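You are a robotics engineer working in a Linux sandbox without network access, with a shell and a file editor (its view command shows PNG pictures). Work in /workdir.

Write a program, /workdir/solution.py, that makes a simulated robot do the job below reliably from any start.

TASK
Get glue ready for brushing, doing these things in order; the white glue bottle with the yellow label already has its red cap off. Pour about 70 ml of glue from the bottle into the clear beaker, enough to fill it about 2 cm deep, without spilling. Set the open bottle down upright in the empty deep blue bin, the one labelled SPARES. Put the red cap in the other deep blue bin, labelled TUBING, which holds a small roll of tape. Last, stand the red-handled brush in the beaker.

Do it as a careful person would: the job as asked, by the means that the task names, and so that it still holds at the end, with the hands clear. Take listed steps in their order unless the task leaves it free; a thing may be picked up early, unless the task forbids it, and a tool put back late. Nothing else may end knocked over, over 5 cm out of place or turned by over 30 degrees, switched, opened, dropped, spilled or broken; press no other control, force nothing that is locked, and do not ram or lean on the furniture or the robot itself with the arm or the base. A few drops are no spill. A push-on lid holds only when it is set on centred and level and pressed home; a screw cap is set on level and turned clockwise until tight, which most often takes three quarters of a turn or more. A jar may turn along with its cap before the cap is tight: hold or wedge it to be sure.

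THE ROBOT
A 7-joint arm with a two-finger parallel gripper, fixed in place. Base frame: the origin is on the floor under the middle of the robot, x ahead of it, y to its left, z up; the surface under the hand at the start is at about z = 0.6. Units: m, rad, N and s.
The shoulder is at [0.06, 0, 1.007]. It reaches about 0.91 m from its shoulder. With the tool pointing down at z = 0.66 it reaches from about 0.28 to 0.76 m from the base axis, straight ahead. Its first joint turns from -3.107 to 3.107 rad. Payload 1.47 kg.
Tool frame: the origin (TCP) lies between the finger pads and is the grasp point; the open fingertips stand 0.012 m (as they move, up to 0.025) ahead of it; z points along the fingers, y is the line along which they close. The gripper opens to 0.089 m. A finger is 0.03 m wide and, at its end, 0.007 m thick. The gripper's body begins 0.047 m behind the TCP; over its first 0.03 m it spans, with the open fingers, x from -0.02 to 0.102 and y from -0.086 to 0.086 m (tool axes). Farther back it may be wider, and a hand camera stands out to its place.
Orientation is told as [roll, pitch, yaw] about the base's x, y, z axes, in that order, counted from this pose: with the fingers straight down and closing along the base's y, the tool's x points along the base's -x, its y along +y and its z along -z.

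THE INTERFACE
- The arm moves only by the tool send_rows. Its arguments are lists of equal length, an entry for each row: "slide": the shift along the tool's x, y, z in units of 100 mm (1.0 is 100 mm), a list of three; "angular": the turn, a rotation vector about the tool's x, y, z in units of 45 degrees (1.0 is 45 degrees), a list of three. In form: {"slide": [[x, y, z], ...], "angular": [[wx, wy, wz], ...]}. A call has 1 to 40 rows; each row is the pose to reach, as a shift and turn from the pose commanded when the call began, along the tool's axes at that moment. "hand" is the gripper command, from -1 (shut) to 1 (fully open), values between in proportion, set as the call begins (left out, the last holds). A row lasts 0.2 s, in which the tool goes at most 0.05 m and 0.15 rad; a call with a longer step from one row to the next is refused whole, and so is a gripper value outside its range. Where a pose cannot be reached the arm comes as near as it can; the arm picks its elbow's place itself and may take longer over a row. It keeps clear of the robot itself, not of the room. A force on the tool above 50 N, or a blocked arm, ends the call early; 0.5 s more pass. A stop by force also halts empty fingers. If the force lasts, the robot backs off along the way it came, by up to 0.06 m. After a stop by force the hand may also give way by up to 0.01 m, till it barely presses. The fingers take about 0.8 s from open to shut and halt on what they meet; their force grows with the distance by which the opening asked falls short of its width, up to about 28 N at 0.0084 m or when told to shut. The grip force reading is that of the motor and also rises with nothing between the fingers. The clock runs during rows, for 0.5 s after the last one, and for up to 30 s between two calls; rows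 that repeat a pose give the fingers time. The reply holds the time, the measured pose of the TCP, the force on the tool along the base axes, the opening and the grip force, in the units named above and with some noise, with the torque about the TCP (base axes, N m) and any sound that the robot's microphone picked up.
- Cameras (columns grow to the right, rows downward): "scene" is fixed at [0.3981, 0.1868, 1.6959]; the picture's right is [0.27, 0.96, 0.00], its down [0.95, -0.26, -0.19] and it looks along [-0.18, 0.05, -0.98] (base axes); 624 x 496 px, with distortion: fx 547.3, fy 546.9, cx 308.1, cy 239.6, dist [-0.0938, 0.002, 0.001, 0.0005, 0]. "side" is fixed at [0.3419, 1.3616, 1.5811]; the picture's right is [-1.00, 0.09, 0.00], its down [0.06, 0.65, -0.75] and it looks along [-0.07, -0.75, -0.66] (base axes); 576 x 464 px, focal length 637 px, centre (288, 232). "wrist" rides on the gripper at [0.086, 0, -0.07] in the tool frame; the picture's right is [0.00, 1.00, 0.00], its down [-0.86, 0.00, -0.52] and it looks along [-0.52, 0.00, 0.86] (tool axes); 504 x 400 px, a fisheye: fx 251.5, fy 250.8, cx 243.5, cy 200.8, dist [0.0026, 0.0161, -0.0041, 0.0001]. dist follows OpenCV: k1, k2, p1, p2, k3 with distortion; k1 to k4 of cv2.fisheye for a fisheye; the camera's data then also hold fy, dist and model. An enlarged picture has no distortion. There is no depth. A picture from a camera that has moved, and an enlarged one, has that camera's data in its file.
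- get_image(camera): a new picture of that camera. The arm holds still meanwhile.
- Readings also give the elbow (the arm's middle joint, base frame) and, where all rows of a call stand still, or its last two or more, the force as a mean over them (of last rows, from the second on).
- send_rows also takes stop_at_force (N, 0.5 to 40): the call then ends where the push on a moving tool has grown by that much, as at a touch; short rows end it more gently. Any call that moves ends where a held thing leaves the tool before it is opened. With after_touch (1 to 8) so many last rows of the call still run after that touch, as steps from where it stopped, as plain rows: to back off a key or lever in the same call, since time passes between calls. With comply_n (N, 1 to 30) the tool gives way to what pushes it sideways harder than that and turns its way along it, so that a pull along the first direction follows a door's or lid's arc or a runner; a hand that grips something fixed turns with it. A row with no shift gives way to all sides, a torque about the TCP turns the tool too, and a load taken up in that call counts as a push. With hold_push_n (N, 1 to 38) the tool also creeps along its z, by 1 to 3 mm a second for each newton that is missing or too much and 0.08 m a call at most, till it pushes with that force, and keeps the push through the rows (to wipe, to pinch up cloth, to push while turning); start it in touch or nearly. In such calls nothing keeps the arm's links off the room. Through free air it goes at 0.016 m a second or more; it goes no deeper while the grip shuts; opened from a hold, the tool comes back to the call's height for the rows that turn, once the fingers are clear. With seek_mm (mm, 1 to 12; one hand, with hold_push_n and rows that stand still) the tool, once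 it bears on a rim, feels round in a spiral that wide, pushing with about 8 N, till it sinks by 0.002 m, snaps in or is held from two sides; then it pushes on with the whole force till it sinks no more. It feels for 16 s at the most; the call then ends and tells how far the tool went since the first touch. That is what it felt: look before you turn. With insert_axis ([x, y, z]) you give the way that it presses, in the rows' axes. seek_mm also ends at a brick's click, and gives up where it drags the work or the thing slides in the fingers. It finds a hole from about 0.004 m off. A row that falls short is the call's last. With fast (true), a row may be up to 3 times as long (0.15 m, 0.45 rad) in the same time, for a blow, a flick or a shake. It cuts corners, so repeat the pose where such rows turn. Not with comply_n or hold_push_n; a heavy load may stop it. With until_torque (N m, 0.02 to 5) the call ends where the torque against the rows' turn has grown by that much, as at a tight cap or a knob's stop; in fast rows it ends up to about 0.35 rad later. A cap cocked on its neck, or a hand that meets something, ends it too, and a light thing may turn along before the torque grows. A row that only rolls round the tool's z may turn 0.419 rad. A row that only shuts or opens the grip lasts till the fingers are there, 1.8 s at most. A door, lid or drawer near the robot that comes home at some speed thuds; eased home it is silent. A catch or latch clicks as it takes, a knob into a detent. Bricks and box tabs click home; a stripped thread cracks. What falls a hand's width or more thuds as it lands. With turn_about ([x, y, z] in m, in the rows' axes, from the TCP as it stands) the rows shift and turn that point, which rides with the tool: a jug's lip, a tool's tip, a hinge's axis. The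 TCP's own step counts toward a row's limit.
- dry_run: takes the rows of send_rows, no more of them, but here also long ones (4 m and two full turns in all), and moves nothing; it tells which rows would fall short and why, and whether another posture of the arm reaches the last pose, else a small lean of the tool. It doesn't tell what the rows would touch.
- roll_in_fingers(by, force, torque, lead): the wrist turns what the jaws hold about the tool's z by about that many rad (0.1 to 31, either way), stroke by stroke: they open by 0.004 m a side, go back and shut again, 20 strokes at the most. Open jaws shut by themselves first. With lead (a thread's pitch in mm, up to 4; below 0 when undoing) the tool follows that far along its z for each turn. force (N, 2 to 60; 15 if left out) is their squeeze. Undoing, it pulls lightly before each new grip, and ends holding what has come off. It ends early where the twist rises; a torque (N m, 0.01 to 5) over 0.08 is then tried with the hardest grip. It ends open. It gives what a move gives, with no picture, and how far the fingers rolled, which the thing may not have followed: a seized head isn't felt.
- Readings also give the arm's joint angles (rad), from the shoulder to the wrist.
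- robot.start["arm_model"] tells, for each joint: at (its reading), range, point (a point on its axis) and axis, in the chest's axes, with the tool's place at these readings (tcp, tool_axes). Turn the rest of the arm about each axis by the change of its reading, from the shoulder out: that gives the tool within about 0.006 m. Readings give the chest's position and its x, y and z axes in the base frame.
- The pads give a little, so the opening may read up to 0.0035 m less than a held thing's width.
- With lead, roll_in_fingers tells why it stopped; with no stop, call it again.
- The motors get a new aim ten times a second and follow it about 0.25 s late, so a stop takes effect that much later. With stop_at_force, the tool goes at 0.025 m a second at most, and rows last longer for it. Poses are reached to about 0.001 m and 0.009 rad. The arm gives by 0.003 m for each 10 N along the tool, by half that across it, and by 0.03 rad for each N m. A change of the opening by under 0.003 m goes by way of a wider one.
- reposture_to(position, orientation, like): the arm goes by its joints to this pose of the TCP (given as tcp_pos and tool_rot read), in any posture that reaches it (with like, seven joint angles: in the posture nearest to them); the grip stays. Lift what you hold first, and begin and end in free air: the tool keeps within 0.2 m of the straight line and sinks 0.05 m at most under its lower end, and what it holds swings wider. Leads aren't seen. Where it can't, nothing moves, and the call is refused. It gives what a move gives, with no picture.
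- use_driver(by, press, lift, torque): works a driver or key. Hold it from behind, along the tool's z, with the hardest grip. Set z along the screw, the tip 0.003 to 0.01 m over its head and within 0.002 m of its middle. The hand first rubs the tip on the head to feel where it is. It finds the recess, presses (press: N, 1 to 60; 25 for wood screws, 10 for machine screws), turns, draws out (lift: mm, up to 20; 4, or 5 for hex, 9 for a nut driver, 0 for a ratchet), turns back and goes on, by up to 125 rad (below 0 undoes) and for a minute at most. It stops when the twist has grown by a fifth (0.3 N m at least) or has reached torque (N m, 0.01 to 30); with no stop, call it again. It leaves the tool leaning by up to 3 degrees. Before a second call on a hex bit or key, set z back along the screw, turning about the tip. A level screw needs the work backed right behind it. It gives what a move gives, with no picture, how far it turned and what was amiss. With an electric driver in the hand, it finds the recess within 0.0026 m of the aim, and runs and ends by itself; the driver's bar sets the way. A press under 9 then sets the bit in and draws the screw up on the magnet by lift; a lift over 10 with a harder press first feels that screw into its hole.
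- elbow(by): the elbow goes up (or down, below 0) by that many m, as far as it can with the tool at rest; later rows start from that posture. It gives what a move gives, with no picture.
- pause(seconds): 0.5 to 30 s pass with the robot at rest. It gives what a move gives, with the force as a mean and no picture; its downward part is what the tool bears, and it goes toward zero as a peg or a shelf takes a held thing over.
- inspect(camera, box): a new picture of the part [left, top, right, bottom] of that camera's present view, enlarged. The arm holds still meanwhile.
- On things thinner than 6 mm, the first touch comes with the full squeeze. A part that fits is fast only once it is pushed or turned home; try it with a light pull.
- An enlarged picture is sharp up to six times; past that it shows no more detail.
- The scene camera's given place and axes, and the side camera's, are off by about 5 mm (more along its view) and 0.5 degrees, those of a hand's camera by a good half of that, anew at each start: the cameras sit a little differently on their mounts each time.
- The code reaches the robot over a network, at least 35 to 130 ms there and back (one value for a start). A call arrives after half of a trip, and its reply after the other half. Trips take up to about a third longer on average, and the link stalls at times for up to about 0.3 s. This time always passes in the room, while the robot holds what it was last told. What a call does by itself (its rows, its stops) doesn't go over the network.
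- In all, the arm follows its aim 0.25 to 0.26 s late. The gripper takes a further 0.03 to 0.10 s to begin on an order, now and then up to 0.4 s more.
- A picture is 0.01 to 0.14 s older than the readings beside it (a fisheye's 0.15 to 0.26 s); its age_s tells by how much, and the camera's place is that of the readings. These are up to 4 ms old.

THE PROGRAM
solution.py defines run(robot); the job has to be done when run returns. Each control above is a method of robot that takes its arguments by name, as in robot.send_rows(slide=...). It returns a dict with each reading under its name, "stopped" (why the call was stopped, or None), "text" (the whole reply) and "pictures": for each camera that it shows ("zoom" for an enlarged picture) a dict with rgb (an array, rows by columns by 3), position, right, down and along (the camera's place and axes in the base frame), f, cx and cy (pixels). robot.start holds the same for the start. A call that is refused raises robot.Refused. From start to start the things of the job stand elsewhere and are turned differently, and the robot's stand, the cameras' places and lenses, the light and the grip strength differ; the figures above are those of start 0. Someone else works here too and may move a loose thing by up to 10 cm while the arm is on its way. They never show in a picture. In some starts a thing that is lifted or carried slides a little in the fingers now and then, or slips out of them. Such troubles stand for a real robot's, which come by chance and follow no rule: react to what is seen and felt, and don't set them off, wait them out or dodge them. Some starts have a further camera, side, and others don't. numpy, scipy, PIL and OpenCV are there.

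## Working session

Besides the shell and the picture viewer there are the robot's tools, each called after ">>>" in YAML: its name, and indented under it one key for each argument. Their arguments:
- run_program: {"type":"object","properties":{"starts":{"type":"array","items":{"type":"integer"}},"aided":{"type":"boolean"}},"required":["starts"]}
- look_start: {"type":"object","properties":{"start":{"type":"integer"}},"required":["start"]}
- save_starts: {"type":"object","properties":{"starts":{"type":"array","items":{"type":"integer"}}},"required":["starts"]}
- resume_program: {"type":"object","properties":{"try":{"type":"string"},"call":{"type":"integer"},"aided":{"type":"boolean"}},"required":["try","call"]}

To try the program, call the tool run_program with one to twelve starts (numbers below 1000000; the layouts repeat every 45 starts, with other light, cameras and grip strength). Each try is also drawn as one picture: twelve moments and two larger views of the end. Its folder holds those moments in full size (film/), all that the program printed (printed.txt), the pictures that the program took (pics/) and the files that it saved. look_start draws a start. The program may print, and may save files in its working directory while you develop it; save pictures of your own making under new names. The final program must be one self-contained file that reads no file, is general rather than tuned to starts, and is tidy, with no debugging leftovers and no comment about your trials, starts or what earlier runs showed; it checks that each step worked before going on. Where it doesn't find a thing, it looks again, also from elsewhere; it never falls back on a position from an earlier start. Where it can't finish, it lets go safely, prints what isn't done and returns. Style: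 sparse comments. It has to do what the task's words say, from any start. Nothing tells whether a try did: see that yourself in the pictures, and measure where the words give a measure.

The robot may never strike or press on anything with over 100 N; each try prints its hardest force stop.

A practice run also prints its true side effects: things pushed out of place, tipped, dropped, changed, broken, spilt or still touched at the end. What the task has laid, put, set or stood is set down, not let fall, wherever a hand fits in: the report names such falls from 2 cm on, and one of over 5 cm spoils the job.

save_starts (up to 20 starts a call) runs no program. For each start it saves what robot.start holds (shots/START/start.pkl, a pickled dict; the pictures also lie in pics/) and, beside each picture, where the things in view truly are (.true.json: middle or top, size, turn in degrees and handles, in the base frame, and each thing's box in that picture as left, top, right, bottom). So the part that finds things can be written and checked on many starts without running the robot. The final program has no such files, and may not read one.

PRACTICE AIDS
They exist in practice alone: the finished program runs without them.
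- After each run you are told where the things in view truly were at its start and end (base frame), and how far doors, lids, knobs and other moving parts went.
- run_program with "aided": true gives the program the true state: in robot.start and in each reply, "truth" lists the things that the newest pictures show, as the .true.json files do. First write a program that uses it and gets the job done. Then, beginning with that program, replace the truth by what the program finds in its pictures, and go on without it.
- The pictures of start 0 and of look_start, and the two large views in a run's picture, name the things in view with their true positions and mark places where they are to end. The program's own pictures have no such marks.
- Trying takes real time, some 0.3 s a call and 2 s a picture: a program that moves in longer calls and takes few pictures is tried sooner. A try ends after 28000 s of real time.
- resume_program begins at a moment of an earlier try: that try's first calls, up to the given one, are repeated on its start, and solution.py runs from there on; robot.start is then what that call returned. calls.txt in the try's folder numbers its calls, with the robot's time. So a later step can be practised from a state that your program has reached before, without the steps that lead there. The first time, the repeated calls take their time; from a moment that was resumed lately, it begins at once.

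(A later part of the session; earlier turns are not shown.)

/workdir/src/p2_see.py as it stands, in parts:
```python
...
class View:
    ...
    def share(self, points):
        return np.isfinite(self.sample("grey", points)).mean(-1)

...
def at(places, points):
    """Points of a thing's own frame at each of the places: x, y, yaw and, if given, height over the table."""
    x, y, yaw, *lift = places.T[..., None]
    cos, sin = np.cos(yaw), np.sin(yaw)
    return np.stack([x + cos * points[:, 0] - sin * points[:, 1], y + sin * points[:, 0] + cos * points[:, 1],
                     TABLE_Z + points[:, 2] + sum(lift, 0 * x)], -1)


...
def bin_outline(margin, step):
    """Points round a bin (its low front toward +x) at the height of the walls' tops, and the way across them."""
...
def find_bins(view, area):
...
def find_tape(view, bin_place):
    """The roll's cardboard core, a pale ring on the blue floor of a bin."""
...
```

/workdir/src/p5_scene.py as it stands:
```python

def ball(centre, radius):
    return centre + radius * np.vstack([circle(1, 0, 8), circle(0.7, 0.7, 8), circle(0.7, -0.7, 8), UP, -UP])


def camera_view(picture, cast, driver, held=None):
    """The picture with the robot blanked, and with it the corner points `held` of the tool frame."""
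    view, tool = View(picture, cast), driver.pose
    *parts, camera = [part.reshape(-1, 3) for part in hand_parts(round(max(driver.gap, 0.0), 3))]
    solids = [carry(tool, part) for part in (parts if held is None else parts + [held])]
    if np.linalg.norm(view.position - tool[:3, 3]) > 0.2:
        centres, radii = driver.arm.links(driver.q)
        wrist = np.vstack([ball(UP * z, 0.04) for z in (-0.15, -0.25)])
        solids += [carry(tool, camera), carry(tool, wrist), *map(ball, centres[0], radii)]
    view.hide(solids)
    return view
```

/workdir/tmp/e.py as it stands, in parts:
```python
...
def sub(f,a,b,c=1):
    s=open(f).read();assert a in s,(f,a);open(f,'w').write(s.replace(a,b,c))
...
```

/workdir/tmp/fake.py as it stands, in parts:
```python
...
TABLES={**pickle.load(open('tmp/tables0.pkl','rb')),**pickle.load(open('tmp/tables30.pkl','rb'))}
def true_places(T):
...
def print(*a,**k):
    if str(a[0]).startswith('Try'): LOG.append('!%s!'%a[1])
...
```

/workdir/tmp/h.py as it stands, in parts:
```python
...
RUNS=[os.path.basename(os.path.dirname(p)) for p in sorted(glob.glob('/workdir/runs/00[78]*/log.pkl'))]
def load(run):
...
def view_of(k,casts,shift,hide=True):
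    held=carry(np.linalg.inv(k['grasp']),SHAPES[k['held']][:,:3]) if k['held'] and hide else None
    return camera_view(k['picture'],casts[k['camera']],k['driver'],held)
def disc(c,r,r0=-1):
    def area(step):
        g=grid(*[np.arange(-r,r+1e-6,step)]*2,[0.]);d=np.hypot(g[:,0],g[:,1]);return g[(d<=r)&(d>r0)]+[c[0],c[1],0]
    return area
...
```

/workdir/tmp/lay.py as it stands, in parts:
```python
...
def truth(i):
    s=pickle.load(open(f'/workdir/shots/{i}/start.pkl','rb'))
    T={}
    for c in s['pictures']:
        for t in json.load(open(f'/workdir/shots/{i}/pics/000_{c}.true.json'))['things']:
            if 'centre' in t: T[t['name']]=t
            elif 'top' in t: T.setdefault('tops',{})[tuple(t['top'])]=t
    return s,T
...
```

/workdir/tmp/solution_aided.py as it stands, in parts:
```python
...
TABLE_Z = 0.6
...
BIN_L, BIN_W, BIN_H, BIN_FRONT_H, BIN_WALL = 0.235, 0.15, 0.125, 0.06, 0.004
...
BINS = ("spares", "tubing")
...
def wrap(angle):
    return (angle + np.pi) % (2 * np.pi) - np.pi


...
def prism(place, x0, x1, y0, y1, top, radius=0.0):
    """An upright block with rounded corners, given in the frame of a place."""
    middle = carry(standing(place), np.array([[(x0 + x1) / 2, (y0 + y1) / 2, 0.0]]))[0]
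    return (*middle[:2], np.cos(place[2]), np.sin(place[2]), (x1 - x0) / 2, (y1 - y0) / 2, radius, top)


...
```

```bash
cd /workdir; cat tmp/h.py tmp/t7.py tmp/ed.py; ls; ls tries 2>/dev/null | head; ls runs 2>/dev/null | head; ls exp tmp
```

```text
import sys,time,pickle,glob,types,os
exec(''.join(open('/workdir/src/'+f).read() for f in ['p1_core.py','p2_see.py','p3_plan.py','p4_drive.py','p5_scene.py']))
np.set_printoptions(precision=1,suppress=True,linewidth=200)
NAMES=dict(bottle='glue bottle',beaker='lab beaker',cap='glue bottle cap',brush='glue brush')
RUNS=[os.path.basename(os.path.dirname(p)) for p in sorted(glob.glob('/workdir/runs/00[78]*/log.pkl'))]
def load(run):
    L=pickle.load(open(f'/workdir/runs/{run}/log.pkl','rb'));S=[l for l in L if l['kind']=='start'][0];K=[l for l in L if l['kind']=='look']
    arm=Arm(S['start'])
    for k in K:
        k['picture']['rgb']=cv2.imdecode(k['picture']['rgb'],1);k['driver']=types.SimpleNamespace(pose=k['pose'],q=k['q'],gap=k['gap'],arm=arm)
        k['true']={n:t for n,m in NAMES.items() for t in k['truth'] if t['name']==m}
    casts={k['camera']:colour_cast(k['picture']) for k in K[:2]}
    shift=0
    return S,K,casts,shift
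def view_of(k,casts,shift,hide=True):
    held=carry(np.linalg.inv(k['grasp']),SHAPES[k['held']][:,:3]) if k['held'] and hide else None
    return camera_view(k['picture'],casts[k['camera']],k['driver'],held)
def disc(c,r,r0=-1):
    def area(step):
        g=grid(*[np.arange(-r,r+1e-6,step)]*2,[0.]);d=np.hypot(g[:,0],g[:,1]);return g[(d<=r)&(d>r0)]+[c[0],c[1],0]
    return area
def table_area(table,c=None,r0=0):
    def area(step):
        g=carry(standing(table,0),grid(np.arange(0,.595,step),np.arange(0,.62,step),[0.]))
        return g if c is None else g[np.hypot(*(g[:,:2]-c[:2]).T)>r0]
    return area
exec(open('tmp/h.py').read())
ims=[];name=sys.argv[1];show=eval(sys.argv[2])
for run in RUNS:
    S,K,casts,_=load(run);o=[];g0=None
    for i,k in enumerate(K):
        if k['held']!=name or k['camera']!='wrist': g0=None;continue
        v=view_of(k,casts,0,False);g=k['grasp']
        if name=='brush' and g[0,2]<0: continue
        if g0 is None: last=None
        prev=last;sl,q=find_slide(v,k['pose'],name,g,last);last=sl
        if g0 is None: g0=sl
        P=(k['pose']@slid(g,sl-g0))[0];t=k['true'].get(name)
        c=carry(P,np.array([[0,0,.066 if name=='bottle' else .006]]))[0]
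        e='' if t is None else 'e%.0f/%+.0f'%(1000*np.linalg.norm(c-t['centre']),np.degrees(np.arccos(min(1,P[2,2])))-t['tilt'])
        o.append('%d:%s%.2f %s'%(i,('(%.0f,%.0f,%.0f,%.0f)'%(*(sl[:3]*1000),np.degrees(sl[3])) if not np.array_equal(sl,prev) else ''),q,e))
        if (run[9:],i) in show:
            P=(k['pose']@slid(g,sl))[0]
            pts=np.vstack([arc(.011,.132,24),arc(.009,.132,24),arc(.026,.1,30),arc(.026,.083,8,.6),arc(.026,0,8,.6)]) if name=='bottle' else grid([-.083,-.06,.013,.04,.083],np.linspace(-.012,.012,5),[.01])
            px=v.project(carry(P,pts));M=np.array([[1.6,0,130-1.6*245],[0,1.6,170-1.6*275]]);im=cv2.warpAffine(k['picture']['rgb'],M,(260,340),flags=cv2.INTER_CUBIC)
            for q in px: cv2.circle(im,tuple((M@[*q,1]).round().astype(int)),1,(0,255,0),-1)
            cv2.putText(im,'%s:%d'%(run[9:],i),(2,14),0,.5,(255,255,0),1);ims.append(im)
    if o: print(run[9:],' '.join([x for j,x in enumerate(o) if '(' in x or j%4==0]))
while len(ims)%5: ims.append(0*ims[0])
cv2.imwrite('tmp/m.png',np.vstack([np.hstack(ims[k:k+5]) for k in range(0,len(ims),5)])[...,::-1])
C='/workdir/src/p1_core.py';S='/workdir/src/p2_see.py';P='/workdir/src/p3_plan.py';D='/workdir/src/p4_drive.py';W='/workdir/src/p5_scene.py';J='/workdir/src/p6_job.py'
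def sub(f,a,b,c=1):
    s=open(f).read();assert a in s,(f,a);open(f,'w').write(s.replace(a,b,c))
def cut(f,a,b,new):
    s=open(f).read();i=s.index(a);j=s.index(b,i) if b else len(s);open(f,'w').write(s[:i]+new+s[j:])
exp
pics
runs
shots
solution.py
src
start0
tmp
004_start0
005_start24
006_start3
007_start0
007_start24
008_start11
008_start13
008_start18
008_start2
008_start21
exp:
aided.py
base.py
brush_test.py
kin.py

tmp:
c1.py
c2.py
calls.py
cam.py
d1.py
d2.py
d3.py
d4.py
e.py
ed.py
ev_cap_0.pkl
ev_cap_1.pkl
fake.py
h.py
lay.py
lib0.py
m.png
m1.png
m2.png
m3.png
m4.png
meas.py
mont.py
mp.py
o1.txt
o2.txt
p2_old.py
r.png
rect.py
rect2.py
sheet.py
sheet2.py
solution_aided.py
t1.py
t2.py
t3.py
t3r.py
t4.py
t5.py
t6.py
t7.py
t_see.py
tables0.pkl
tables30.pkl
tl.py
tl2.py
trays.pkl
```

```bash
cd /workdir; cat tmp/t3.py tmp/t3r.py tmp/fake.py tmp/sheet2.py tmp/calls.py
```

```text
exec(open('tmp/h.py').read())
names=sys.argv[1].split(',');out=[]
F=dict(beaker=find_beaker,cap=find_cap,bottle=find_bottle,brush=find_brush);Z=dict(beaker=.094,cap=.008,bottle=.132,brush=.006)
KEY=dict(beaker=circle(BEAKER_R,BEAKER_H,16),cap=np.vstack([circle(.026,.008,8),circle(.01,.008,8)]),bottle=np.vstack([circle(NECK_R,BOTTLE_H,8),circle(BOTTLE_R,.1,8)]),brush=grid(np.linspace(-.08,.02,8),[-.012,.012],[.008]))
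for run in RUNS[int(sys.argv[2])::2]:
    S,K,casts,shift=load(run);last={}
    for i,k in enumerate(K):
        last.update(k['true']);v=view_of(k,casts,np.zeros(3))
        for n in names:
            t=last.get(n)
            if t is None: continue
            c=np.array(t['centre']);rest=n!=k['held'] and c[2]<.6+dict(beaker=.05,cap=.015,bottle=.073,brush=.012)[n]
            d=v.position-[c[0],c[1],.6+Z[n]]
            t0=time.time();r=dict(run=run,i=i,cam=k['camera'],name=n,held=k['held'],rest=rest,listed=n in k['true'],dist=np.linalg.norm(d),elev=d[2]/np.linalg.norm(d))
            if rest:
                lifts=[-.004,-.002,0,.002,.004] if r['dist']<.13 and n in('beaker','bottle') else [max(0,c[2]-dict(beaker=.647,cap=.608,bottle=.666,brush=.606)[n])]
                def area(step):
                    g=disc(c,.012 if k['camera']=='wrist' else .025)(min(step,.002) if len(lifts)>1 else step);return np.vstack([np.column_stack([g,np.full(len(g),l)]) for l in lifts])
                p,s=F[n](v,area);r.update(score=s,err=np.hypot(*(p[:2]-c[:2])) if p is not None else 1,yaw=np.degrees(wrap(p[2]-np.radians(t['yaw']))) if p is not None and n=='brush' else 0)
                r['share']=v.share(at(np.array([[c[0],c[1],np.radians(t['yaw'])]]),KEY[n]))[0]
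            if n!=k['held'] and (i%2==0 or n=='cap'):
                def clear(step):
                    g=table_area(S['table'],c,.035 if rest else 0)(step);d=v.position-at(g,UP[None]*Z[n])[:,0];L=np.linalg.norm(d,axis=1)
                    g=g[(d[:,2]>.42*L)&(L<(.55 if k['camera']=='wrist' else 2))]
                    return g[v.share(at(g,KEY[n][::2]*([1,1,1] if n!='brush' else [0,0,1])))>.99]
                p,s=F[n](v,clear)
                if n=='brush' and p is not None and v.share(at(p[None],SHAPES['brush'][:,:3]))[0]<.9: s=0
                r.update(false=s,fp=p,fd=np.hypot(*(p-c)[:2]) if p is not None else 0)
            r['t']=time.time()-t0;out.append(r)
pickle.dump(out,open('tmp/ev_%s_%s.pkl'%(names[0],sys.argv[2]),'wb'))
import pickle,sys,numpy as np
np.set_printoptions(precision=2,suppress=True,linewidth=220)
R=sum((pickle.load(open('tmp/ev_%s_%d.pkl'%(sys.argv[1],k),'rb')) for k in (0,1)),[])
f=lambda r:'%s:%d'%(r['run'][9:],r['i'])
for n in sorted(set(r['name'] for r in R)):
  for cam in ('wrist','scene'):
    A=[r for r in R if r['name']==n and r['cam']==cam];V=[r for r in A if r['rest'] and r['listed'] and r['share']>.9 and r['elev']>.42 and (r['dist']<.55 or cam=='scene')]
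    print(n,cam,'n',len(V),'score pct',np.percentile([r['score'] for r in V],[0,5,10,25,50,90]),'t %.2f'%np.mean([r['t'] for r in A]))
    if cam=='wrist':
      print('   low',', '.join('%s %.2f d%.2f'%(f(r),r['score'],r['dist']) for r in sorted(V,key=lambda r:r['score'])[:int(sys.argv[2])]))
      print('   err',', '.join('%s %.2f e%d y%d d%.2f'%(f(r),r['score'],r['err']*1000,r['yaw'],r['dist']) for r in sorted([r for r in V if r['score']>.45],key=lambda r:-r['err'])[:6]))
      print('   close',', '.join('%s %.2f e%d s%.1f'%(f(r),r['score'],r['err']*1000,r['share']) for r in sorted([r for r in A if r['rest'] and r['dist']<.16 and r['share']>.2 and r['elev']>.2],key=lambda r:r['score'])[:8]))
    print('   false',', '.join('%s %.2f %d'%(f(r),r['false'],r['fd']*1000) for r in sorted([r for r in A if 'false' in r],key=lambda r:-r['false'])[:6]))
import sys,time,pickle,json;sys.path.insert(0,'tmp')
from lay import truth
exec(''.join(open('src/'+f).read() for f in ['p1_core.py','p2_see.py','p3_plan.py','p4_drive.py','p6_job.py']))
np.set_printoptions(precision=2,suppress=True,linewidth=200)
TABLES={**pickle.load(open('tmp/tables0.pkl','rb')),**pickle.load(open('tmp/tables30.pkl','rb'))}
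def true_places(T):
    P={}
    for n,k in dict(bottle='glue bottle',beaker='lab beaker',cap='glue bottle cap',brush='glue brush').items():
        P[n]=np.array([*T[k]['centre'][:2],np.radians(T[k]['yaw'])])
    a=np.radians(T['glue bottle cap']['yaw']+180)
    b=sorted(T['tops'].values(),key=lambda t:np.dot(t['top'][:2],[np.cos(a),np.sin(a)]))
    for n,t in zip(('tubing','spares'),b): P[n]=np.array([*t['top'][:2],np.radians(t['yaw']-90)])
    P['tape']=P['tubing']+0.06*heading(P['tubing'][2])
    return P
class Fake:
    class Refused(Exception): pass
    def __init__(s,start):
        s.start=start;s.arm=Arm(start);s.q=np.array(start['joint angles']);s.gap=OPEN_GAP;s.n=0;s.w=1.66;s.job=None
    def out(s,stopped=None,text=''):
        s.n+=1;p=s.arm.forward(s.q)[0][0]
        return {'tcp_pos':p[:3,3],'tool_rot':Rotation.from_matrix(p[:3,:3]@FINGERS_DOWN).as_euler('xyz'),'joint angles':s.q.copy(),'finger_gap':s.gap,'stopped':stopped,'text':text,'mean force':[0,0,-s.w]}
    def send_rows(s,slide,angular,hand=None,stop_at_force=None):
        p=s.arm.forward(s.q)[0][0];sc=s.job.scene
        if hand is not None:
            s.gap=(hand+1)*OPEN_GAP/2
            if hand==-1: s.gap=1.0*WIDTHS[min(WIDTHS,key=lambda n:np.hypot(*(sc.places[n][:2]-p[:2,3])))]
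        for a,b in zip(slide,angular):
            t=p@frame(np.array(a)*0.1,turn(np.array(b),np.pi/4))
            q,e=s.arm.solve(t,s.q,5);s.q=q[0]
            if e[0]>1e-3 or s.arm.slack(s.q)<-0.08: return s.out(None,'out of reach')
            if sc.held:
                o=t@np.linalg.inv(sc.grasp)
                if stop_at_force and carry(o,SHAPES[sc.held][:,:3])[:,2].min()<0.601: return s.out('force')
                if sc.held=='bottle': s.w=min(s.w,1.66-0.065*(np.degrees(np.arccos(min(1,o[2,2])))-81))
        return s.out()
    def reposture_to(s,position,orientation,like): s.q=np.array(like);return s.out()
    def pause(s,seconds): return s.out()
class Scene:
    def __init__(s,driver,pictures):
        s.driver=driver;s.places=dict(PL);s.table=TAB;s.held=None;s.grasp=None
    def look(s,cam): return False
    def is_sure(s,n): return True
    def take(s,n):
        p=s.places.pop(n);t=s.driver.pose
        if n!='brush': p=np.array([p[0],p[1],np.arctan2(t[1,0],t[0,0])])
        s.held=n;s.grasp=np.linalg.inv(standing(p))@t
        if 0:
            y=s.grasp[:3,1];roll=np.arctan(y[2]/y[1]);c=np.array([0,0,.006]);s.grasp=frame(c)@frame([0,0,0],turn([1,0,0],-roll))@frame(-c)@s.grasp
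        z=s.grasp[:3,2];LOG.append('%s L%.0f'%(n,np.degrees(np.arctan2(z[0],-z[2]))))
    def let_go(s,set_down=False):
        o=s.driver.pose@np.linalg.inv(s.grasp)
        if o[2,2]>.9: s.places[s.held]=np.array([o[0,3],o[1,3],np.arctan2(o[1,0],o[0,0])])
        s.held=None
_travel=Job.travel
def travel(s,paths,body,target=None,penalty=0.0):
    i=_travel(s,paths,body,target,penalty);pl=s.planner(target if target in WIDTHS or s.scene.held=="brush" else None);q=s.driver.q;m=[9,9,9]
    for p in paths[i]:
        q=s.driver.arm.solve(p,q,5)[0];ob=pl.furniture+pl.things
        m=np.minimum(m,[pl._hand_gaps(ob,p[None],body).min(),pl._arm_gaps(ob,q,body).min(),pl.arm.slack(q)[0]/10])
    LOG.append('%s(%d,%d,%.2f)'%(str(target)[:4],m[0]*1000,m[1]*1000,m[2]*10));return i
Job.travel=travel
_route=Planner.route
def route(s,*a):
    r=_route(s,*a)
    if len(r[1])!=1: LOG.append('[%s]'%len(r[1]))
    return r
Planner.route=route
import builtins
def print(*a,**k):
    if str(a[0]).startswith('Try'): LOG.append('!%s!'%a[1])
if __name__=='__main__':
  for i in eval(sys.argv[1]):
    st,T=truth(i);PL=true_places(T);PL['tray']=pickle.load(open('tmp/trays.pkl','rb'))[i%45];TAB=TABLES[i];LOG=[];t0=time.time()
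    r=Fake(st);r.job=Job(r)
    try: r.job.do()
    except Failure as e: LOG.append('FAIL %s'%e)
    builtins.print(i,' '.join(LOG),'n%d t%.0f'%(r.n,time.time()-t0),flush=True)
import sys,pickle,cv2,numpy as np
items=eval(sys.argv[1]);n=int(sys.argv[2]);w=int(sys.argv[3]) if len(sys.argv)>3 else 378
ims=[];cache={}
for run,i in items:
    if run not in cache: cache[run]=[l for l in pickle.load(open(f'/workdir/runs/{run}/log.pkl','rb')) if l['kind']=='look']
    im=cv2.imdecode(cache[run][i]['picture']['rgb'],1);im=cv2.resize(im,(w,w*400//504),interpolation=cv2.INTER_AREA);cv2.putText(im,f'{run[9:]}:{i}',(5,18),0,.6,(255,255,0),2);ims.append(im)
while len(ims)%n: ims.append(0*ims[0])
cv2.imwrite('/workdir/tmp/m.png',np.vstack([np.hstack(ims[k:k+n]) for k in range(0,len(ims),n)])[...,::-1])
import sys,pickle,numpy as np
np.set_printoptions(precision=3,suppress=True,linewidth=220)
L=pickle.load(open(f'/workdir/runs/{sys.argv[1]}/log.pkl','rb'));a,b=int(sys.argv[2]),int(sys.argv[3]);n=0;k=-1
name=sys.argv[4] if len(sys.argv)>4 else None
for l in L:
    if l['kind']=='look':
        k+=1
        if a<=n<=b and name: print('      look',k,l['camera'],[(t['centre'],t['yaw'],t.get('tilt')) for t in l['truth'] if t['name']==name])
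    if l['kind']!='call': continue
    n+=1
    if a<=n<=b and l['name']!='get_image':
        r=l['reply'];A=l['args']
        print(n,l['name'][:6],len(A.get('slide',[])),A.get('hand',''),A.get('stop_at_force',''),'t',r.get('time'),r.get('tcp_pos'),'gap',r.get('finger_gap'),'g',r.get('gripper_force'),'F',r.get('mean force',r.get('force')),(r.get('stopped') or '')[:50],r.get('sound',''))
```

```bash
cd /workdir; cat > tmp/t8.py <<'E'
exec(open('tmp/h.py').read())
# bins: near scores by view
for run in RUNS[:8]:
    S,K,casts,_=load(run);o=[]
    for i,k in enumerate(K):
        v=view_of(k,casts,0)
        for n in BINS:
            p=k['places'][n];sh=v.share(at(p[None],bin_outline(0,.02)[0]))[0]
            d=v.position-[p[0],p[1],.72]
            if sh<.15 or (np.linalg.norm(d)>.3 and k['camera']=='wrist' and i>4) or (k['camera']=='scene' and i>4): continue
            t0=time.time();f=find_bins(v,disc(p,.02));t=time.time()-t0
            if not f: o.append('%d%s%s none'%(i,k['camera'][0],n[0]));continue
            q,s=f[0];tp=find_tape(v,q)[1]
            o.append('%d%s%s sh%.1f %.2f e%d y%d T%.1f|'%(i,k['camera'][0],n[0],sh,s,1000*np.hypot(*(q-p)[:2]),np.degrees(wrap(q[2]-p[2])),tp))
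    print(run[9:],' '.join(o),'t%.2f'%t)
E
OMP_NUM_THREADS=1 python tmp/t8.py 2>&1 | grep -v Warn
```

```text
0 0ss sh1.0 1.00 e3 y0 T0.0| 0st sh1.0 1.00 e2 y0 T1.0| 1ws sh1.0 1.00 e4 y0 T0.0| 1wt sh1.0 1.00 e4 y0 T1.0| 2ws sh0.9 0.93 e4 y0 T0.1| 2wt sh1.0 1.00 e3 y0 T1.0| 3ss sh0.9 1.00 e3 y0 T0.1| 3st sh0.5 0.78 e2 y0 T0.9| 4ws sh0.3 0.81 e3 y0 T0.0| 8ws none 10wt none 11wt none 12wt none 13wt none 14wt none 16ws none 17ws sh0.7 0.87 e20 y-179 T0.4| 21wt sh0.7 0.97 e3 y0 T1.0| 22wt sh0.7 1.00 e4 y0 T1.0| 32ws none t0.00
24 0ss sh1.0 1.00 e4 y0 T0.0| 0st sh1.0 1.00 e5 y0 T1.0| 2ws sh1.0 1.00 e3 y0 T0.0| 2wt sh0.9 1.00 e3 y0 T1.0| 3ss sh0.5 0.34 e43 y-83 T0.0| 3st sh0.9 1.00 e5 y0 T1.0| 4ws sh0.4 0.81 e1 y0 T0.0| 12ws none 13ws none 14ws none 15ws none 16ws none 16wt sh0.8 1.00 e2 y0 T1.0| 17ws sh0.8 0.31 e4 y-53 T0.5| 17wt sh0.6 0.71 e1 y0 T1.0| 21wt sh0.8 1.00 e3 y0 T1.0| 22wt sh0.8 1.00 e3 y0 T1.0| t0.26
11 0ss sh1.0 1.00 e7 y0 T0.0| 0st sh0.9 1.00 e8 y0 T1.0| 1ws sh0.8 0.33 e22 y91 T0.0| 1wt sh1.0 1.00 e4 y0 T1.0| 2ws sh1.0 1.00 e4 y0 T0.0| 2wt sh0.9 1.00 e2 y0 T1.0| 3ss sh0.7 0.91 e5 y1 T0.4| 4ws sh0.6 1.00 e3 y0 T0.0| 9wt sh0.4 0.52 e48 y92 T0.3| 10wt none 14ws none 15ws none 16ws none 17wt none 18ws none 19ws sh0.4 0.13 e37 y126 T0.4| 20ws sh0.7 1.00 e2 y0 T0.4| 26wt sh0.7 1.00 e6 y0 T1.0| 28wt sh0.7 1.00 e4 y0 T1.0| 36ws sh0.9 1.00 e2 y0 T0.3| 36wt sh1.0 0.86 e5 y0 T1.0| 37wt sh1.0 0.99 e4 y0 T1.0| t0.28
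13 0ss sh1.0 1.00 e20 y179 T0.0| 0st sh1.0 1.00 e15 y0 T1.0| 1ws none 1wt none 2ws sh0.9 1.00 e10 y0 T0.0| 2wt sh1.0 1.00 e5 y0 T1.0| 3ss none 4ws sh0.7 0.99 e7 y0 T0.0| 4wt none 6wt sh0.7 0.77 e7 y0 T1.0| 7wt none 8wt sh1.0 0.98 e2 y179 T1.0| 12ws none 13ws none 14ws none 15ws none 20ws none 21ws none 22ws none 28wt sh0.8 0.89 e3 y0 T1.0| 29wt sh0.8 0.86 e7 y0 T1.0| t0.22
18 0ss sh1.0 1.00 e8 y0 T0.0| 0st sh1.0 1.00 e7 y0 T1.0| 1ws sh1.0 1.00 e5 y0 T0.0| 1wt sh0.5 1.00 e4 y0 T0.9| 2ws sh1.0 1.00 e4 y0 T0.0| 2wt sh0.9 0.92 e7 y-1 T1.0| 3ss sh0.4 0.64 e8 y0 T0.2| 3st sh0.6 0.91 e6 y0 T1.0| 4ws sh0.4 0.33 e20 y-169 T0.0| 4wt sh1.0 0.91 e4 y0 T0.9| t0.19
2 0ss sh1.0 0.82 e2 y0 T0.1| 0st sh1.0 1.00 e1 y0 T1.0| 2ws sh1.0 1.00 e2 y0 T0.0| 2wt sh0.9 1.00 e2 y0 T1.0| 3ss sh1.0 0.80 e2 y0 T0.1| 3st none 4ws sh0.4 0.81 e1 y0 T0.0| 12ws sh1.0 0.31 e27 y154 T0.0| 13ws sh1.0 0.33 e35 y177 T0.4| 14ws sh1.0 0.31 e6 y-5 T0.4| 15ws sh1.0 0.30 e23 y171 T0.5| 16ws sh1.0 0.27 e9 y-3 T0.4| 18ws none 19ws none 20ws sh0.7 0.25 e31 y-131 T0.8| 20wt sh0.2 0.21 e12 y-89 T0.0| 26wt sh0.7 1.00 e2 y0 T1.0| 28wt sh0.7 1.00 e3 y0 T1.0| t0.27
21 0ss sh1.0 1.00 e7 y0 T0.1| 0st sh0.7 1.00 e9 y0 T1.0| 2ws sh1.0 1.00 e4 y0 T0.2| 2wt sh1.0 1.00 e4 y0 T1.0| 3ss sh0.6 0.75 e8 y0 T0.1| 3st sh0.5 0.56 e10 y179 T0.5| 4ws sh0.7 0.81 e2 y0 T0.0| 4wt sh1.0 1.00 e4 y0 T1.0| 18ws none 18wt sh1.0 0.94 e2 y0 T1.0| 19ws none 19wt none 20ws sh0.7 0.75 e30 y179 T0.4| 20wt sh0.7 0.76 e2 y0 T1.0| 26wt sh0.8 0.25 e8 y-21 T1.0| 28wt sh0.8 0.86 e3 y0 T1.0| 34ws none 34wt sh0.4 0.15 e6 y49 T0.7| 40wt sh0.6 0.82 e6 y0 T1.0| 47wt sh0.5 0.55 e8 y0 T1.0| 50wt sh0.5 0.67 e6 y0 T1.0| 51wt sh0.7 0.88 e3 y0 T1.0| t0.30
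26 0ss sh1.0 1.00 e4 y0 T0.0| 0st sh1.0 1.00 e4 y0 T1.0| 1ws sh1.0 1.00 e5 y0 T0.1| 1wt sh1.0 1.00 e3 y0 T1.0| 2ws sh1.0 1.00 e4 y0 T0.0| 2wt sh0.8 1.00 e3 y0 T1.0| 3ss sh0.7 1.00 e4 y0 T0.0| 3st sh1.0 1.00 e4 y0 T1.0| 4ws none 6ws sh0.4 0.77 e6 y0 T0.0| 6wt sh0.3 0.20 e20 y141 T0.3| 8wt sh0.5 0.83 e3 y0 T0.9| 18ws none 19ws none 20ws none 26wt sh0.8 0.94 e11 y0 T1.0| 28wt sh0.8 0.86 e11 y0 T1.0| t0.28
```

```bash
cd /workdir; python tmp/sheet2.py "[('007_start0',i) for i in (14,15,16,17)]+[('008_start11',i) for i in (17,18,19,20)]+[('008_start13',i) for i in (0,8,20,21)]" 4 378; cat > tmp/t9.py <<'E'
import sys;sys.argv=['x','[]']
exec(open('tmp/fake.py').read())
o=[]
for i in range(45):
    st,T=truth(i);P=true_places(T);o.append([np.degrees(wrap(P[b][2]-TABLES[i][2])) for b in BINS])
builtins.print(np.round(o).astype(int).tolist())
E
python tmp/t9.py
```

```text
[[86, 90], [75, 90], [90, 90], [-85, 90], [90, 90], [-108, 89], [-93, 90], [100, 90], [90, 90], [93, 90], [-81, 90], [-74, 89], [90, 90], [-89, 90], [90, 90], [91, 91], [-96, 90], [90, 90], [91, 91], [79, 90], [90, 90], [-97, 90], [90, 90], [96, 90], [90, 90], [89, 89], [90, 89], [-101, 89], [-84, 90], [90, 90], [90, 90], [94, 90], [90, 90], [90, 90], [90, 90], [91, 91], [-78, 90], [-93, 90], [-69, 90], [99, 89], [90, 90], [-85, 90], [-89, 90], [90, 90], [89, 89]]
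```

View /workdir/tmp/m.png

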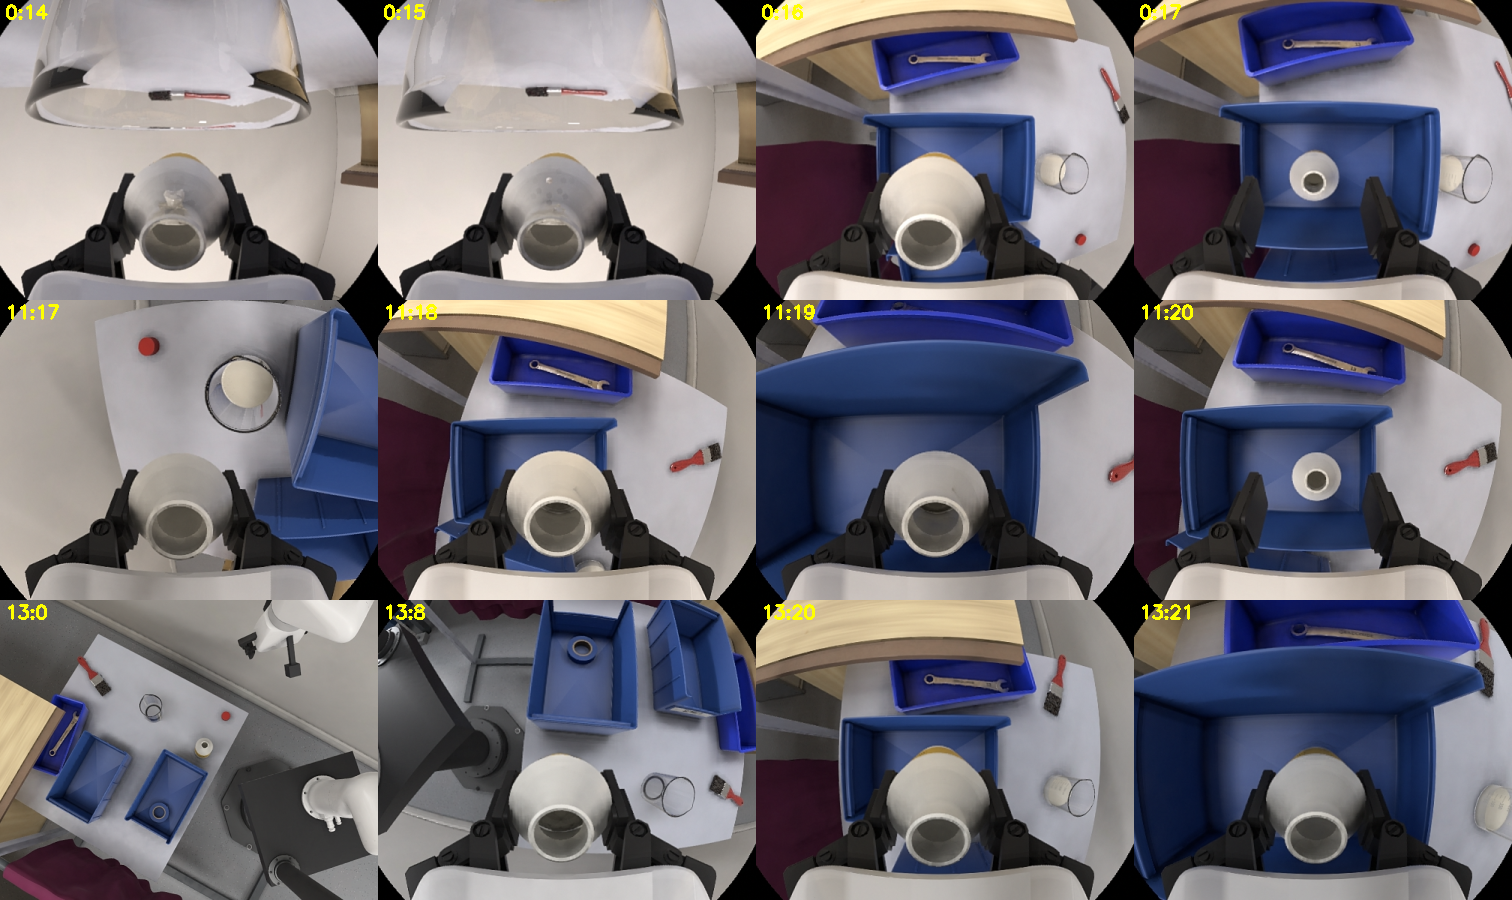

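```bash
cd /workdir; cat tmp/ed.py > tmp/e.py; cat >> tmp/e.py <<'E'
sub(P,"""                prism(place, -x, 2 * BIN_WALL - x, -y, y, top),
                prism(place, x - BIN_WALL, x, -y, y, TABLE_Z + BIN_FRONT_H)]""","""                prism(place, -x, 2 * BIN_WALL - x, -y, y, top), prism(place, x - 2 * BIN_WALL, x, -y, y, top)]""")
E
python tmp/e.py; export OMP_NUM_THREADS=1; (python tmp/fake.py 'range(0,45,2)' > tmp/o1.txt &  python tmp/fake.py 'range(1,45,2)' > tmp/o2.txt; wait); cat tmp/o1.txt tmp/o2.txt | sort -n | sed 's/None([^)]*) //g' | cut -c1-230
```

```text
0 bott(68,74,0.32) bottle L32 beak(11,62,0.68) spar(12,79,0.90) cap(6,113,0.27) cap L15 tubi(9,64,0.59) brus(71,159,0.34) brush L-0 tabl(71,143,0.94) brus(49,157,0.63) brush L24 [2] beak(65,126,0.40) n103 t23
1 bott(53,133,0.66) bottle L18 beak(8,50,0.76) [2] spar(30,75,0.99) cap(71,94,0.29) cap L-0 tubi(8,101,0.28) brus(8,92,0.29) brush L-13 tabl(21,96,0.30) brus(32,122,0.81) brush L24 [2] beak(81,127,0.65) n102 t22
2 bott(130,148,0.66) bottle L18 beak(15,122,0.69) spar(28,46,0.82) cap(69,130,0.32) cap L15 tubi(9,83,0.48) brus(69,167,0.48) brush L-15 tabl(69,141,0.63) brus(49,145,0.50) brush L24 [2] beak(46,164,0.50) n101 t25
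3 bott(82,116,0.39) bottle L18 beak(4,78,0.20) spar(28,52,1.00) cap(69,105,0.23) cap L-0 tubi(8,86,0.57) brus(49,143,0.70) brush L24 [2] beak(16,141,0.47) n85 t15
4 bott(33,78,0.45) bottle L18 beak(8,77,0.54) [2] spar(29,96,1.00) cap(22,112,0.16) cap L0 tubi(8,31,0.35) brus(49,90,0.83) brush L24 [2] beak(144,77,0.32) n92 t19
5 bott(58,93,0.50) bottle L18 [2] beak(8,101,0.69) [2] spar(30,60,1.01) cap(71,74,0.20) cap L-0 tubi(8,85,0.71) brus(19,73,0.36) brush L29 tabl(61,104,0.41) brus(49,54,0.36) brush L24 beak(91,118,0.51) n112 t20
6 bott(39,119,0.95) bottle L18 beak(8,97,0.57) spar(30,60,1.03) cap(71,105,0.23) cap L-0 tubi(8,86,0.58) [0] !there is no safe way to the brush! [0] !there is no safe way to the brush! [0] !there is no safe way to the brush! [0] !
7 bott(91,105,0.32) bottle L32 beak(11,107,0.57) spar(12,101,0.23) [2] cap(64,79,0.24) cap L15 tubi(9,99,0.38) brus(41,136,0.33) brush L24 [2] beak(84,104,0.39) n89 t19
8 bott(55,124,0.55) bottle L18 beak(8,118,0.74) [2] spar(29,104,0.91) cap(64,129,0.30) cap L15 tubi(9,84,0.53) [2] brus(49,142,0.88) brush L24 [2] beak(66,62,0.36) n89 t21
9 bott(52,110,0.34) bottle L32 beak(11,70,0.58) spar(12,90,0.75) cap(40,60,0.25) cap L15 tubi(9,66,0.45) brus(45,106,0.30) brush L-44 [2] tabl(32,68,0.60) [2] brus(49,133,0.47) brush L24 beak(97,129,0.37) n109 t22
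10 bott(60,139,0.50) bottle L18 [2] beak(15,74,0.55) spar(25,97,0.27) cap(38,110,0.16) cap L0 tubi(8,66,0.58) brus(49,100,0.35) brush L24 beak(58,132,0.63) n91 t12
11 bott(71,117,0.38) bottle L32 [2] beak(30,67,0.26) spar(12,54,0.40) cap(50,124,0.16) cap L0 tubi(8,78,0.29) brus(49,95,0.86) brush L24 beak(30,103,0.34) n89 t15
12 bott(96,91,0.30) bottle L32 beak(13,51,0.24) spar(12,96,0.29) [2] cap(18,106,0.26) cap L15 tubi(9,66,0.36) brus(49,94,0.44) brush L24 [2] beak(88,102,0.30) n90 t14
13 bott(47,115,0.29) bottle L32 beak(11,76,0.82) spar(12,71,0.94) cap(71,122,0.25) cap L-0 tubi(8,58,0.56) brus(13,56,0.21) brush L-29 tabl(61,86,0.24) brus(29,99,0.89) brush L24 [2] beak(63,99,0.58) n102 t16
14 bott(55,88,0.48) bottle L18 beak(8,100,0.69) [2] spar(29,104,0.94) cap(51,75,0.30) cap L15 tubi(9,84,0.56) brus(72,109,0.36) brush L8 beak(106,105,0.61) n90 t11
15 bott(49,110,0.40) bottle L18 beak(8,56,0.71) [2] spar(29,71,0.83) cap(71,89,0.27) cap L0 tubi(8,102,0.29) brus(42,70,0.17) brush L-27 tabl(54,94,0.48) brus(29,82,0.28) brush L16 beak(118,101,0.45) n108 t17
16 bott(66,123,0.59) bottle L18 beak(10,41,0.45) spar(30,101,0.49) cap(39,59,0.25) cap L15 tubi(9,65,0.44) brus(49,118,0.70) brush L24 beak(45,125,0.39) n91 t14
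17 bott(35,143,0.45) bottle L18 beak(8,93,0.66) spar(28,77,0.41) cap(43,110,0.15) cap L0 tubi(8,66,0.54) brus(26,111,0.28) brush L-15 tabl(69,106,0.44) brus(49,123,0.43) brush L24 [2] beak(154,116,0.61) n103 t20
18 bott(42,96,0.24) bottle L32 beak(11,62,0.38) spar(12,124,0.50) [2] cap(64,79,0.24) cap L15 tubi(9,99,0.40) brus(12,126,0.39) brush L15 tabl(57,141,0.49) [2] brus(49,155,0.55) brush L24 beak(154,135,0.48) n107 t22
19 bott(69,88,0.48) bottle L18 beak(8,81,0.39) [2] spar(30,85,0.30) cap(37,110,0.15) cap L0 tubi(8,66,0.59) brus(21,143,0.71) brush L8 [2] beak(126,117,0.66) n86 t12
20 bott(103,126,0.43) bottle L18 beak(15,122,0.72) spar(28,41,0.88) cap(62,129,0.30) cap L15 tubi(9,84,0.54) brus(12,132,0.63) brush L8 [2] beak(44,152,0.57) n86 t13
21 bott(29,82,0.59) bottle L32 beak(11,95,0.82) [2] spar(12,141,0.46) cap(69,84,0.25) cap L15 tubi(9,62,0.21) brus(32,124,0.73) brush L0 tabl(46,89,0.26) brus(63,98,0.34) brush L16 beak(126,99,0.35) n108 t18
22 bott(69,112,0.57) bottle L18 [2] beak(8,85,0.72) spar(26,99,0.80) cap(71,76,0.23) cap L0 tubi(8,83,0.89) brus(37,141,0.41) brush L-15 tabl(70,129,0.58) brus(49,147,0.75) brush L24 [2] beak(69,141,0.59) n98 t17
23 bott(28,156,0.53) bottle L32 beak(11,75,0.66) spar(12,78,0.88) cap(71,93,0.28) cap L-0 tubi(8,65,0.52) brus(15,114,0.08) brush L8 [2] beak(59,82,0.43) n81 t11
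24 bott(76,139,0.47) bottle L18 beak(8,106,0.38) spar(26,64,0.44) cap(51,110,0.15) cap L0 tubi(8,67,0.51) brus(49,89,0.63) brush L24 beak(93,100,0.47) n84 t15
25 bott(38,105,0.40) bottle L32 beak(11,88,0.68) [2] spar(12,122,0.47) [2] cap(39,105,0.27) cap L15 tubi(9,65,0.41) brus(70,149,0.21) brush L15 tabl(31,133,0.67) brus(49,148,0.33) brush L24 [2] beak(92,95,0.40) n101 t19
26 bott(62,121,0.62) bottle L18 beak(8,93,0.44) [2] spar(28,76,0.41) cap(71,128,0.18) cap L-0 tubi(8,87,0.27) [2] brus(16,86,0.33) brush L-45 tabl(45,95,0.47) [2] brus(49,123,0.89) brush L24 [2] beak(80,123,0.76) n106 t20
27 bott(38,93,0.38) bottle L18 beak(8,74,0.34) spar(26,82,0.60) cap(20,83,0.29) cap L15 tubi(9,65,0.43) brus(38,70,0.36) brush L29 tabl(61,127,0.34) brus(49,122,0.40) brush L24 beak(92,94,0.42) n110 t19
28 bott(52,74,0.54) bottle L32 beak(11,90,0.75) spar(12,104,0.96) [2] cap(71,93,0.17) cap L-0 tubi(8,84,0.48) brus(69,113,0.32) brush L-15 tabl(21,106,0.86) brus(43,136,0.32) brush L8 [2] beak(84,99,0.40) n102 t18
29 bott(50,151,0.45) bottle L32 beak(11,155,0.60) [2] spar(12,111,0.49) [2] cap(61,79,0.25) cap L15 tubi(9,98,0.47) brus(37,111,0.96) brush L24 [2] beak(154,163,0.38) n88 t19
30 bott(74,100,0.42) bottle L18 beak(8,95,0.37) [2] spar(30,122,0.51) cap(71,123,0.16) cap L0 tubi(8,66,0.39) brus(24,125,0.34) brush L-0 tabl(67,139,0.88) brus(49,112,0.80) brush L24 beak(150,138,0.84) n101 t28
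31 bott(79,109,0.35) bottle L18 beak(8,38,0.69) [2] spar(30,76,1.03) cap(63,100,0.32) cap L-0 tubi(8,97,0.54) brus(56,106,0.33) brush L-15 tabl(69,104,0.33) brus(28,109,0.88) brush L24 beak(142,115,0.48) n103 t24
32 bott(87,112,0.33) bottle L18 beak(8,84,0.44) spar(26,69,0.34) cap(26,114,0.17) cap L-0 tubi(8,65,0.71) brus(70,145,0.20) brush L-15 tabl(70,123,0.76) brus(49,150,0.63) brush L24 [2] beak(66,45,0.28) n105 t30
33 bott(25,81,0.23) bottle L32 beak(11,110,0.62) [2] spar(12,131,0.42) cap(62,78,0.26) cap L15 tubi(9,67,0.33) brus(49,92,0.38) brush L24 [2] beak(61,100,0.37) n85 t23
34 bott(34,77,0.64) bottle L18 beak(8,57,0.80) [2] spar(29,96,1.00) cap(38,126,0.26) cap L15 tubi(9,84,0.69) [2] brus(15,117,0.80) brush L8 [2] beak(80,94,0.32) n91 t17
35 bott(71,104,0.43) bottle L32 beak(29,125,0.24) spar(12,138,0.32) cap(71,126,0.20) cap L-0 tubi(8,98,0.22) brus(61,118,0.22) brush L-29 tabl(39,86,0.31) brus(20,146,0.67) brush L24 [2] beak(32,131,0.45) n105 t22
36 bott(77,120,0.35) bottle L32 beak(11,75,0.41) spar(12,110,0.83) cap(44,130,0.31) cap L15 tubi(9,73,0.38) brus(35,122,0.72) brush L8 [2] beak(82,148,0.44) n85 t20
37 bott(38,80,0.73) bottle L32 beak(11,77,0.73) spar(12,100,0.99) [2] cap(71,99,0.17) cap L-0 [2] tubi(8,84,0.27) brus(14,109,0.34) brush L8 [2] beak(65,64,0.35) n94 t19
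38 bott(114,97,0.50) bottle L32 beak(11,85,0.73) spar(12,107,0.85) cap(42,129,0.29) cap L15 tubi(9,84,0.64) brus(72,161,0.15) brush L8 beak(37,138,0.31) n91 t15
39 bott(103,114,0.63) bottle L18 beak(8,77,0.57) spar(26,61,0.73) cap(65,77,0.22) cap L0 tubi(8,83,0.87) brus(22,106,0.19) brush L-15 tabl(63,127,0.64) brus(49,75,0.77) brush L24 [2] beak(92,131,0.69) n97 t24
40 bott(66,155,0.59) bottle L32 beak(11,70,0.73) [2] spar(12,141,0.37) cap(69,86,0.25) cap L15 tubi(9,64,0.18) brus(30,145,0.54) brush L0 tabl(71,141,0.63) brus(49,154,0.58) brush L24 [2] beak(49,166,0.69) n100 t19
41 bott(57,99,0.26) bottle L32 beak(11,94,0.73) [2] spar(12,128,0.33) cap(63,79,0.26) cap L15 tubi(9,67,0.33) [2] brus(24,98,0.86) brush L24 [2] beak(83,107,0.43) n91 t16
42 bott(71,126,0.57) bottle L18 beak(8,129,0.29) spar(28,65,0.96) cap(71,106,0.34) cap L0 tubi(8,97,0.55) brus(38,114,0.41) brush L16 beak(144,142,0.66) n83 t11
43 bott(91,171,0.53) bottle L32 beak(11,111,0.27) spar(12,103,0.46) [2] cap(61,98,0.32) cap L15 tubi(9,100,0.40) brus(49,106,0.44) brush L24 beak(59,114,0.50) n87 t12
44 bott(66,112,0.45) bottle L18 beak(8,82,0.51) spar(28,80,0.39) cap(55,111,0.15) cap L-0 tubi(8,66,0.49) brus(20,124,0.30) brush L-0 tabl(64,120,0.84) brus(49,131,0.77) brush L24 [2] beak(107,119,0.79) n101 t21
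```

```bash
cd /workdir; ls shots/6/pics; python - <<'E'
import cv2,glob
f=sorted(glob.glob('/workdir/shots/6/pics/*scene.png'))[0]
im=cv2.imread(f);cv2.imwrite('/workdir/tmp/m.png',cv2.resize(im,None,fx=1.3,fy=1.3))
E
```

```text
000_scene.json
000_scene.png
000_scene.true.json
000_side.json
000_side.png
000_side.true.json
000_wrist.json
000_wrist.png
000_wrist.true.json
```

View /workdir/tmp/m.png

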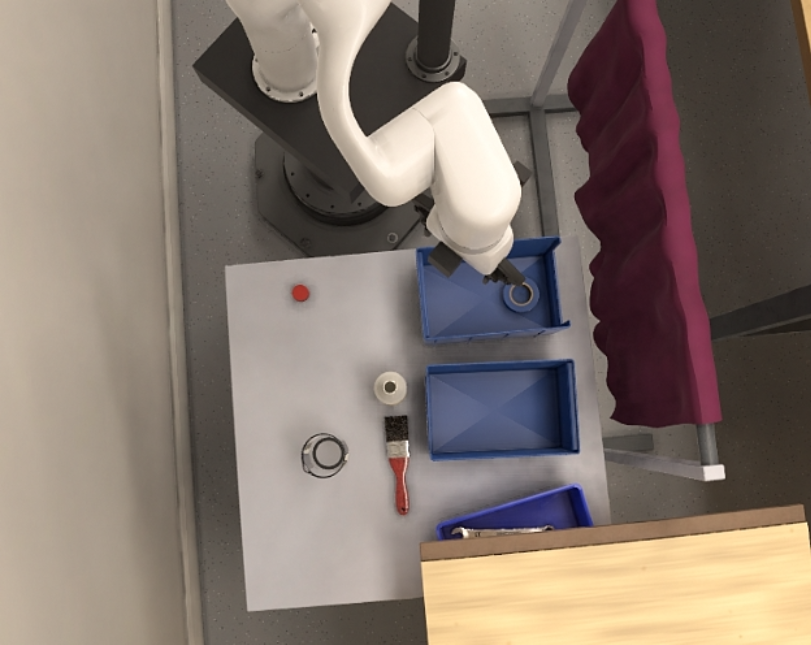

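```bash
cd /workdir; cat tmp/ed.py > tmp/e.py; cat >> tmp/e.py <<'E'
sub(P,"""                prism(place, -x, 2 * BIN_WALL - x, -y, y, top), prism(place, x - 2 * BIN_WALL, x, -y, y, top)]""","""                prism(place, -x, 2 * BIN_WALL - x, -y, y, top),
                prism(place, x - BIN_WALL, x, -y, y, TABLE_Z + BIN_FRONT_H)]""")
E
python tmp/e.py; cat > tmp/t10.py <<'E'
exec(open('tmp/h.py').read())
it=[]
for run in RUNS:
    S,K,casts,_=load(run);t=K[-1]['true'].get('brush') or K[-2]['true'].get('brush');b=K[-1]['places']['beaker']
    print(run,len(K),K[-1]['camera'],K[-2]['camera'],t and ((np.array(t['centre'])-[b[0],b[1],.6])*1000,t['tilt']))
    if K[-1]['camera']=='scene' and len(it)<15: it+=[(run,len(K)-5),(run,len(K)-4),(run,len(K)-2)] if len(it)<9 else [(run,len(K)-2)]
os.system('python tmp/sheet2.py "%s" 5 300'%it)
E
python tmp/t10.py
```

```text
007_start0 33 wrist wrist (array([-17.,   5.,  78.]), 62)
007_start24 32 wrist wrist (array([ 6., 15., 78.]), 62)
008_start11 39 scene wrist (array([-11.,  13.,  78.]), 62)
008_start13 30 wrist wrist (array([182., 166.,   6.]), 0)
008_start18 14 wrist wrist (array([160., 251.,   6.]), 0)
008_start2 45 wrist wrist (array([171., -94.,   6.]), 0)
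008_start21 53 wrist wrist (array([-221.,  -98.,    6.]), 0)
008_start26 46 wrist wrist (array([-95., 170.,   6.]), 0)
008_start3 15 wrist wrist (array([  58., -201.,    6.]), 0)
008_start30 14 wrist wrist (array([-161.,  140.,    6.]), 0)
008_start35 44 wrist wrist (array([235., 153.,   6.]), 0)
008_start42 14 wrist wrist (array([-198.,  -22.,    6.]), 0)
008_start7 39 scene wrist (array([ 6., 17., 78.]), 62)
008_start9 45 scene wrist (array([-13.,   9.,  78.]), 62)
```

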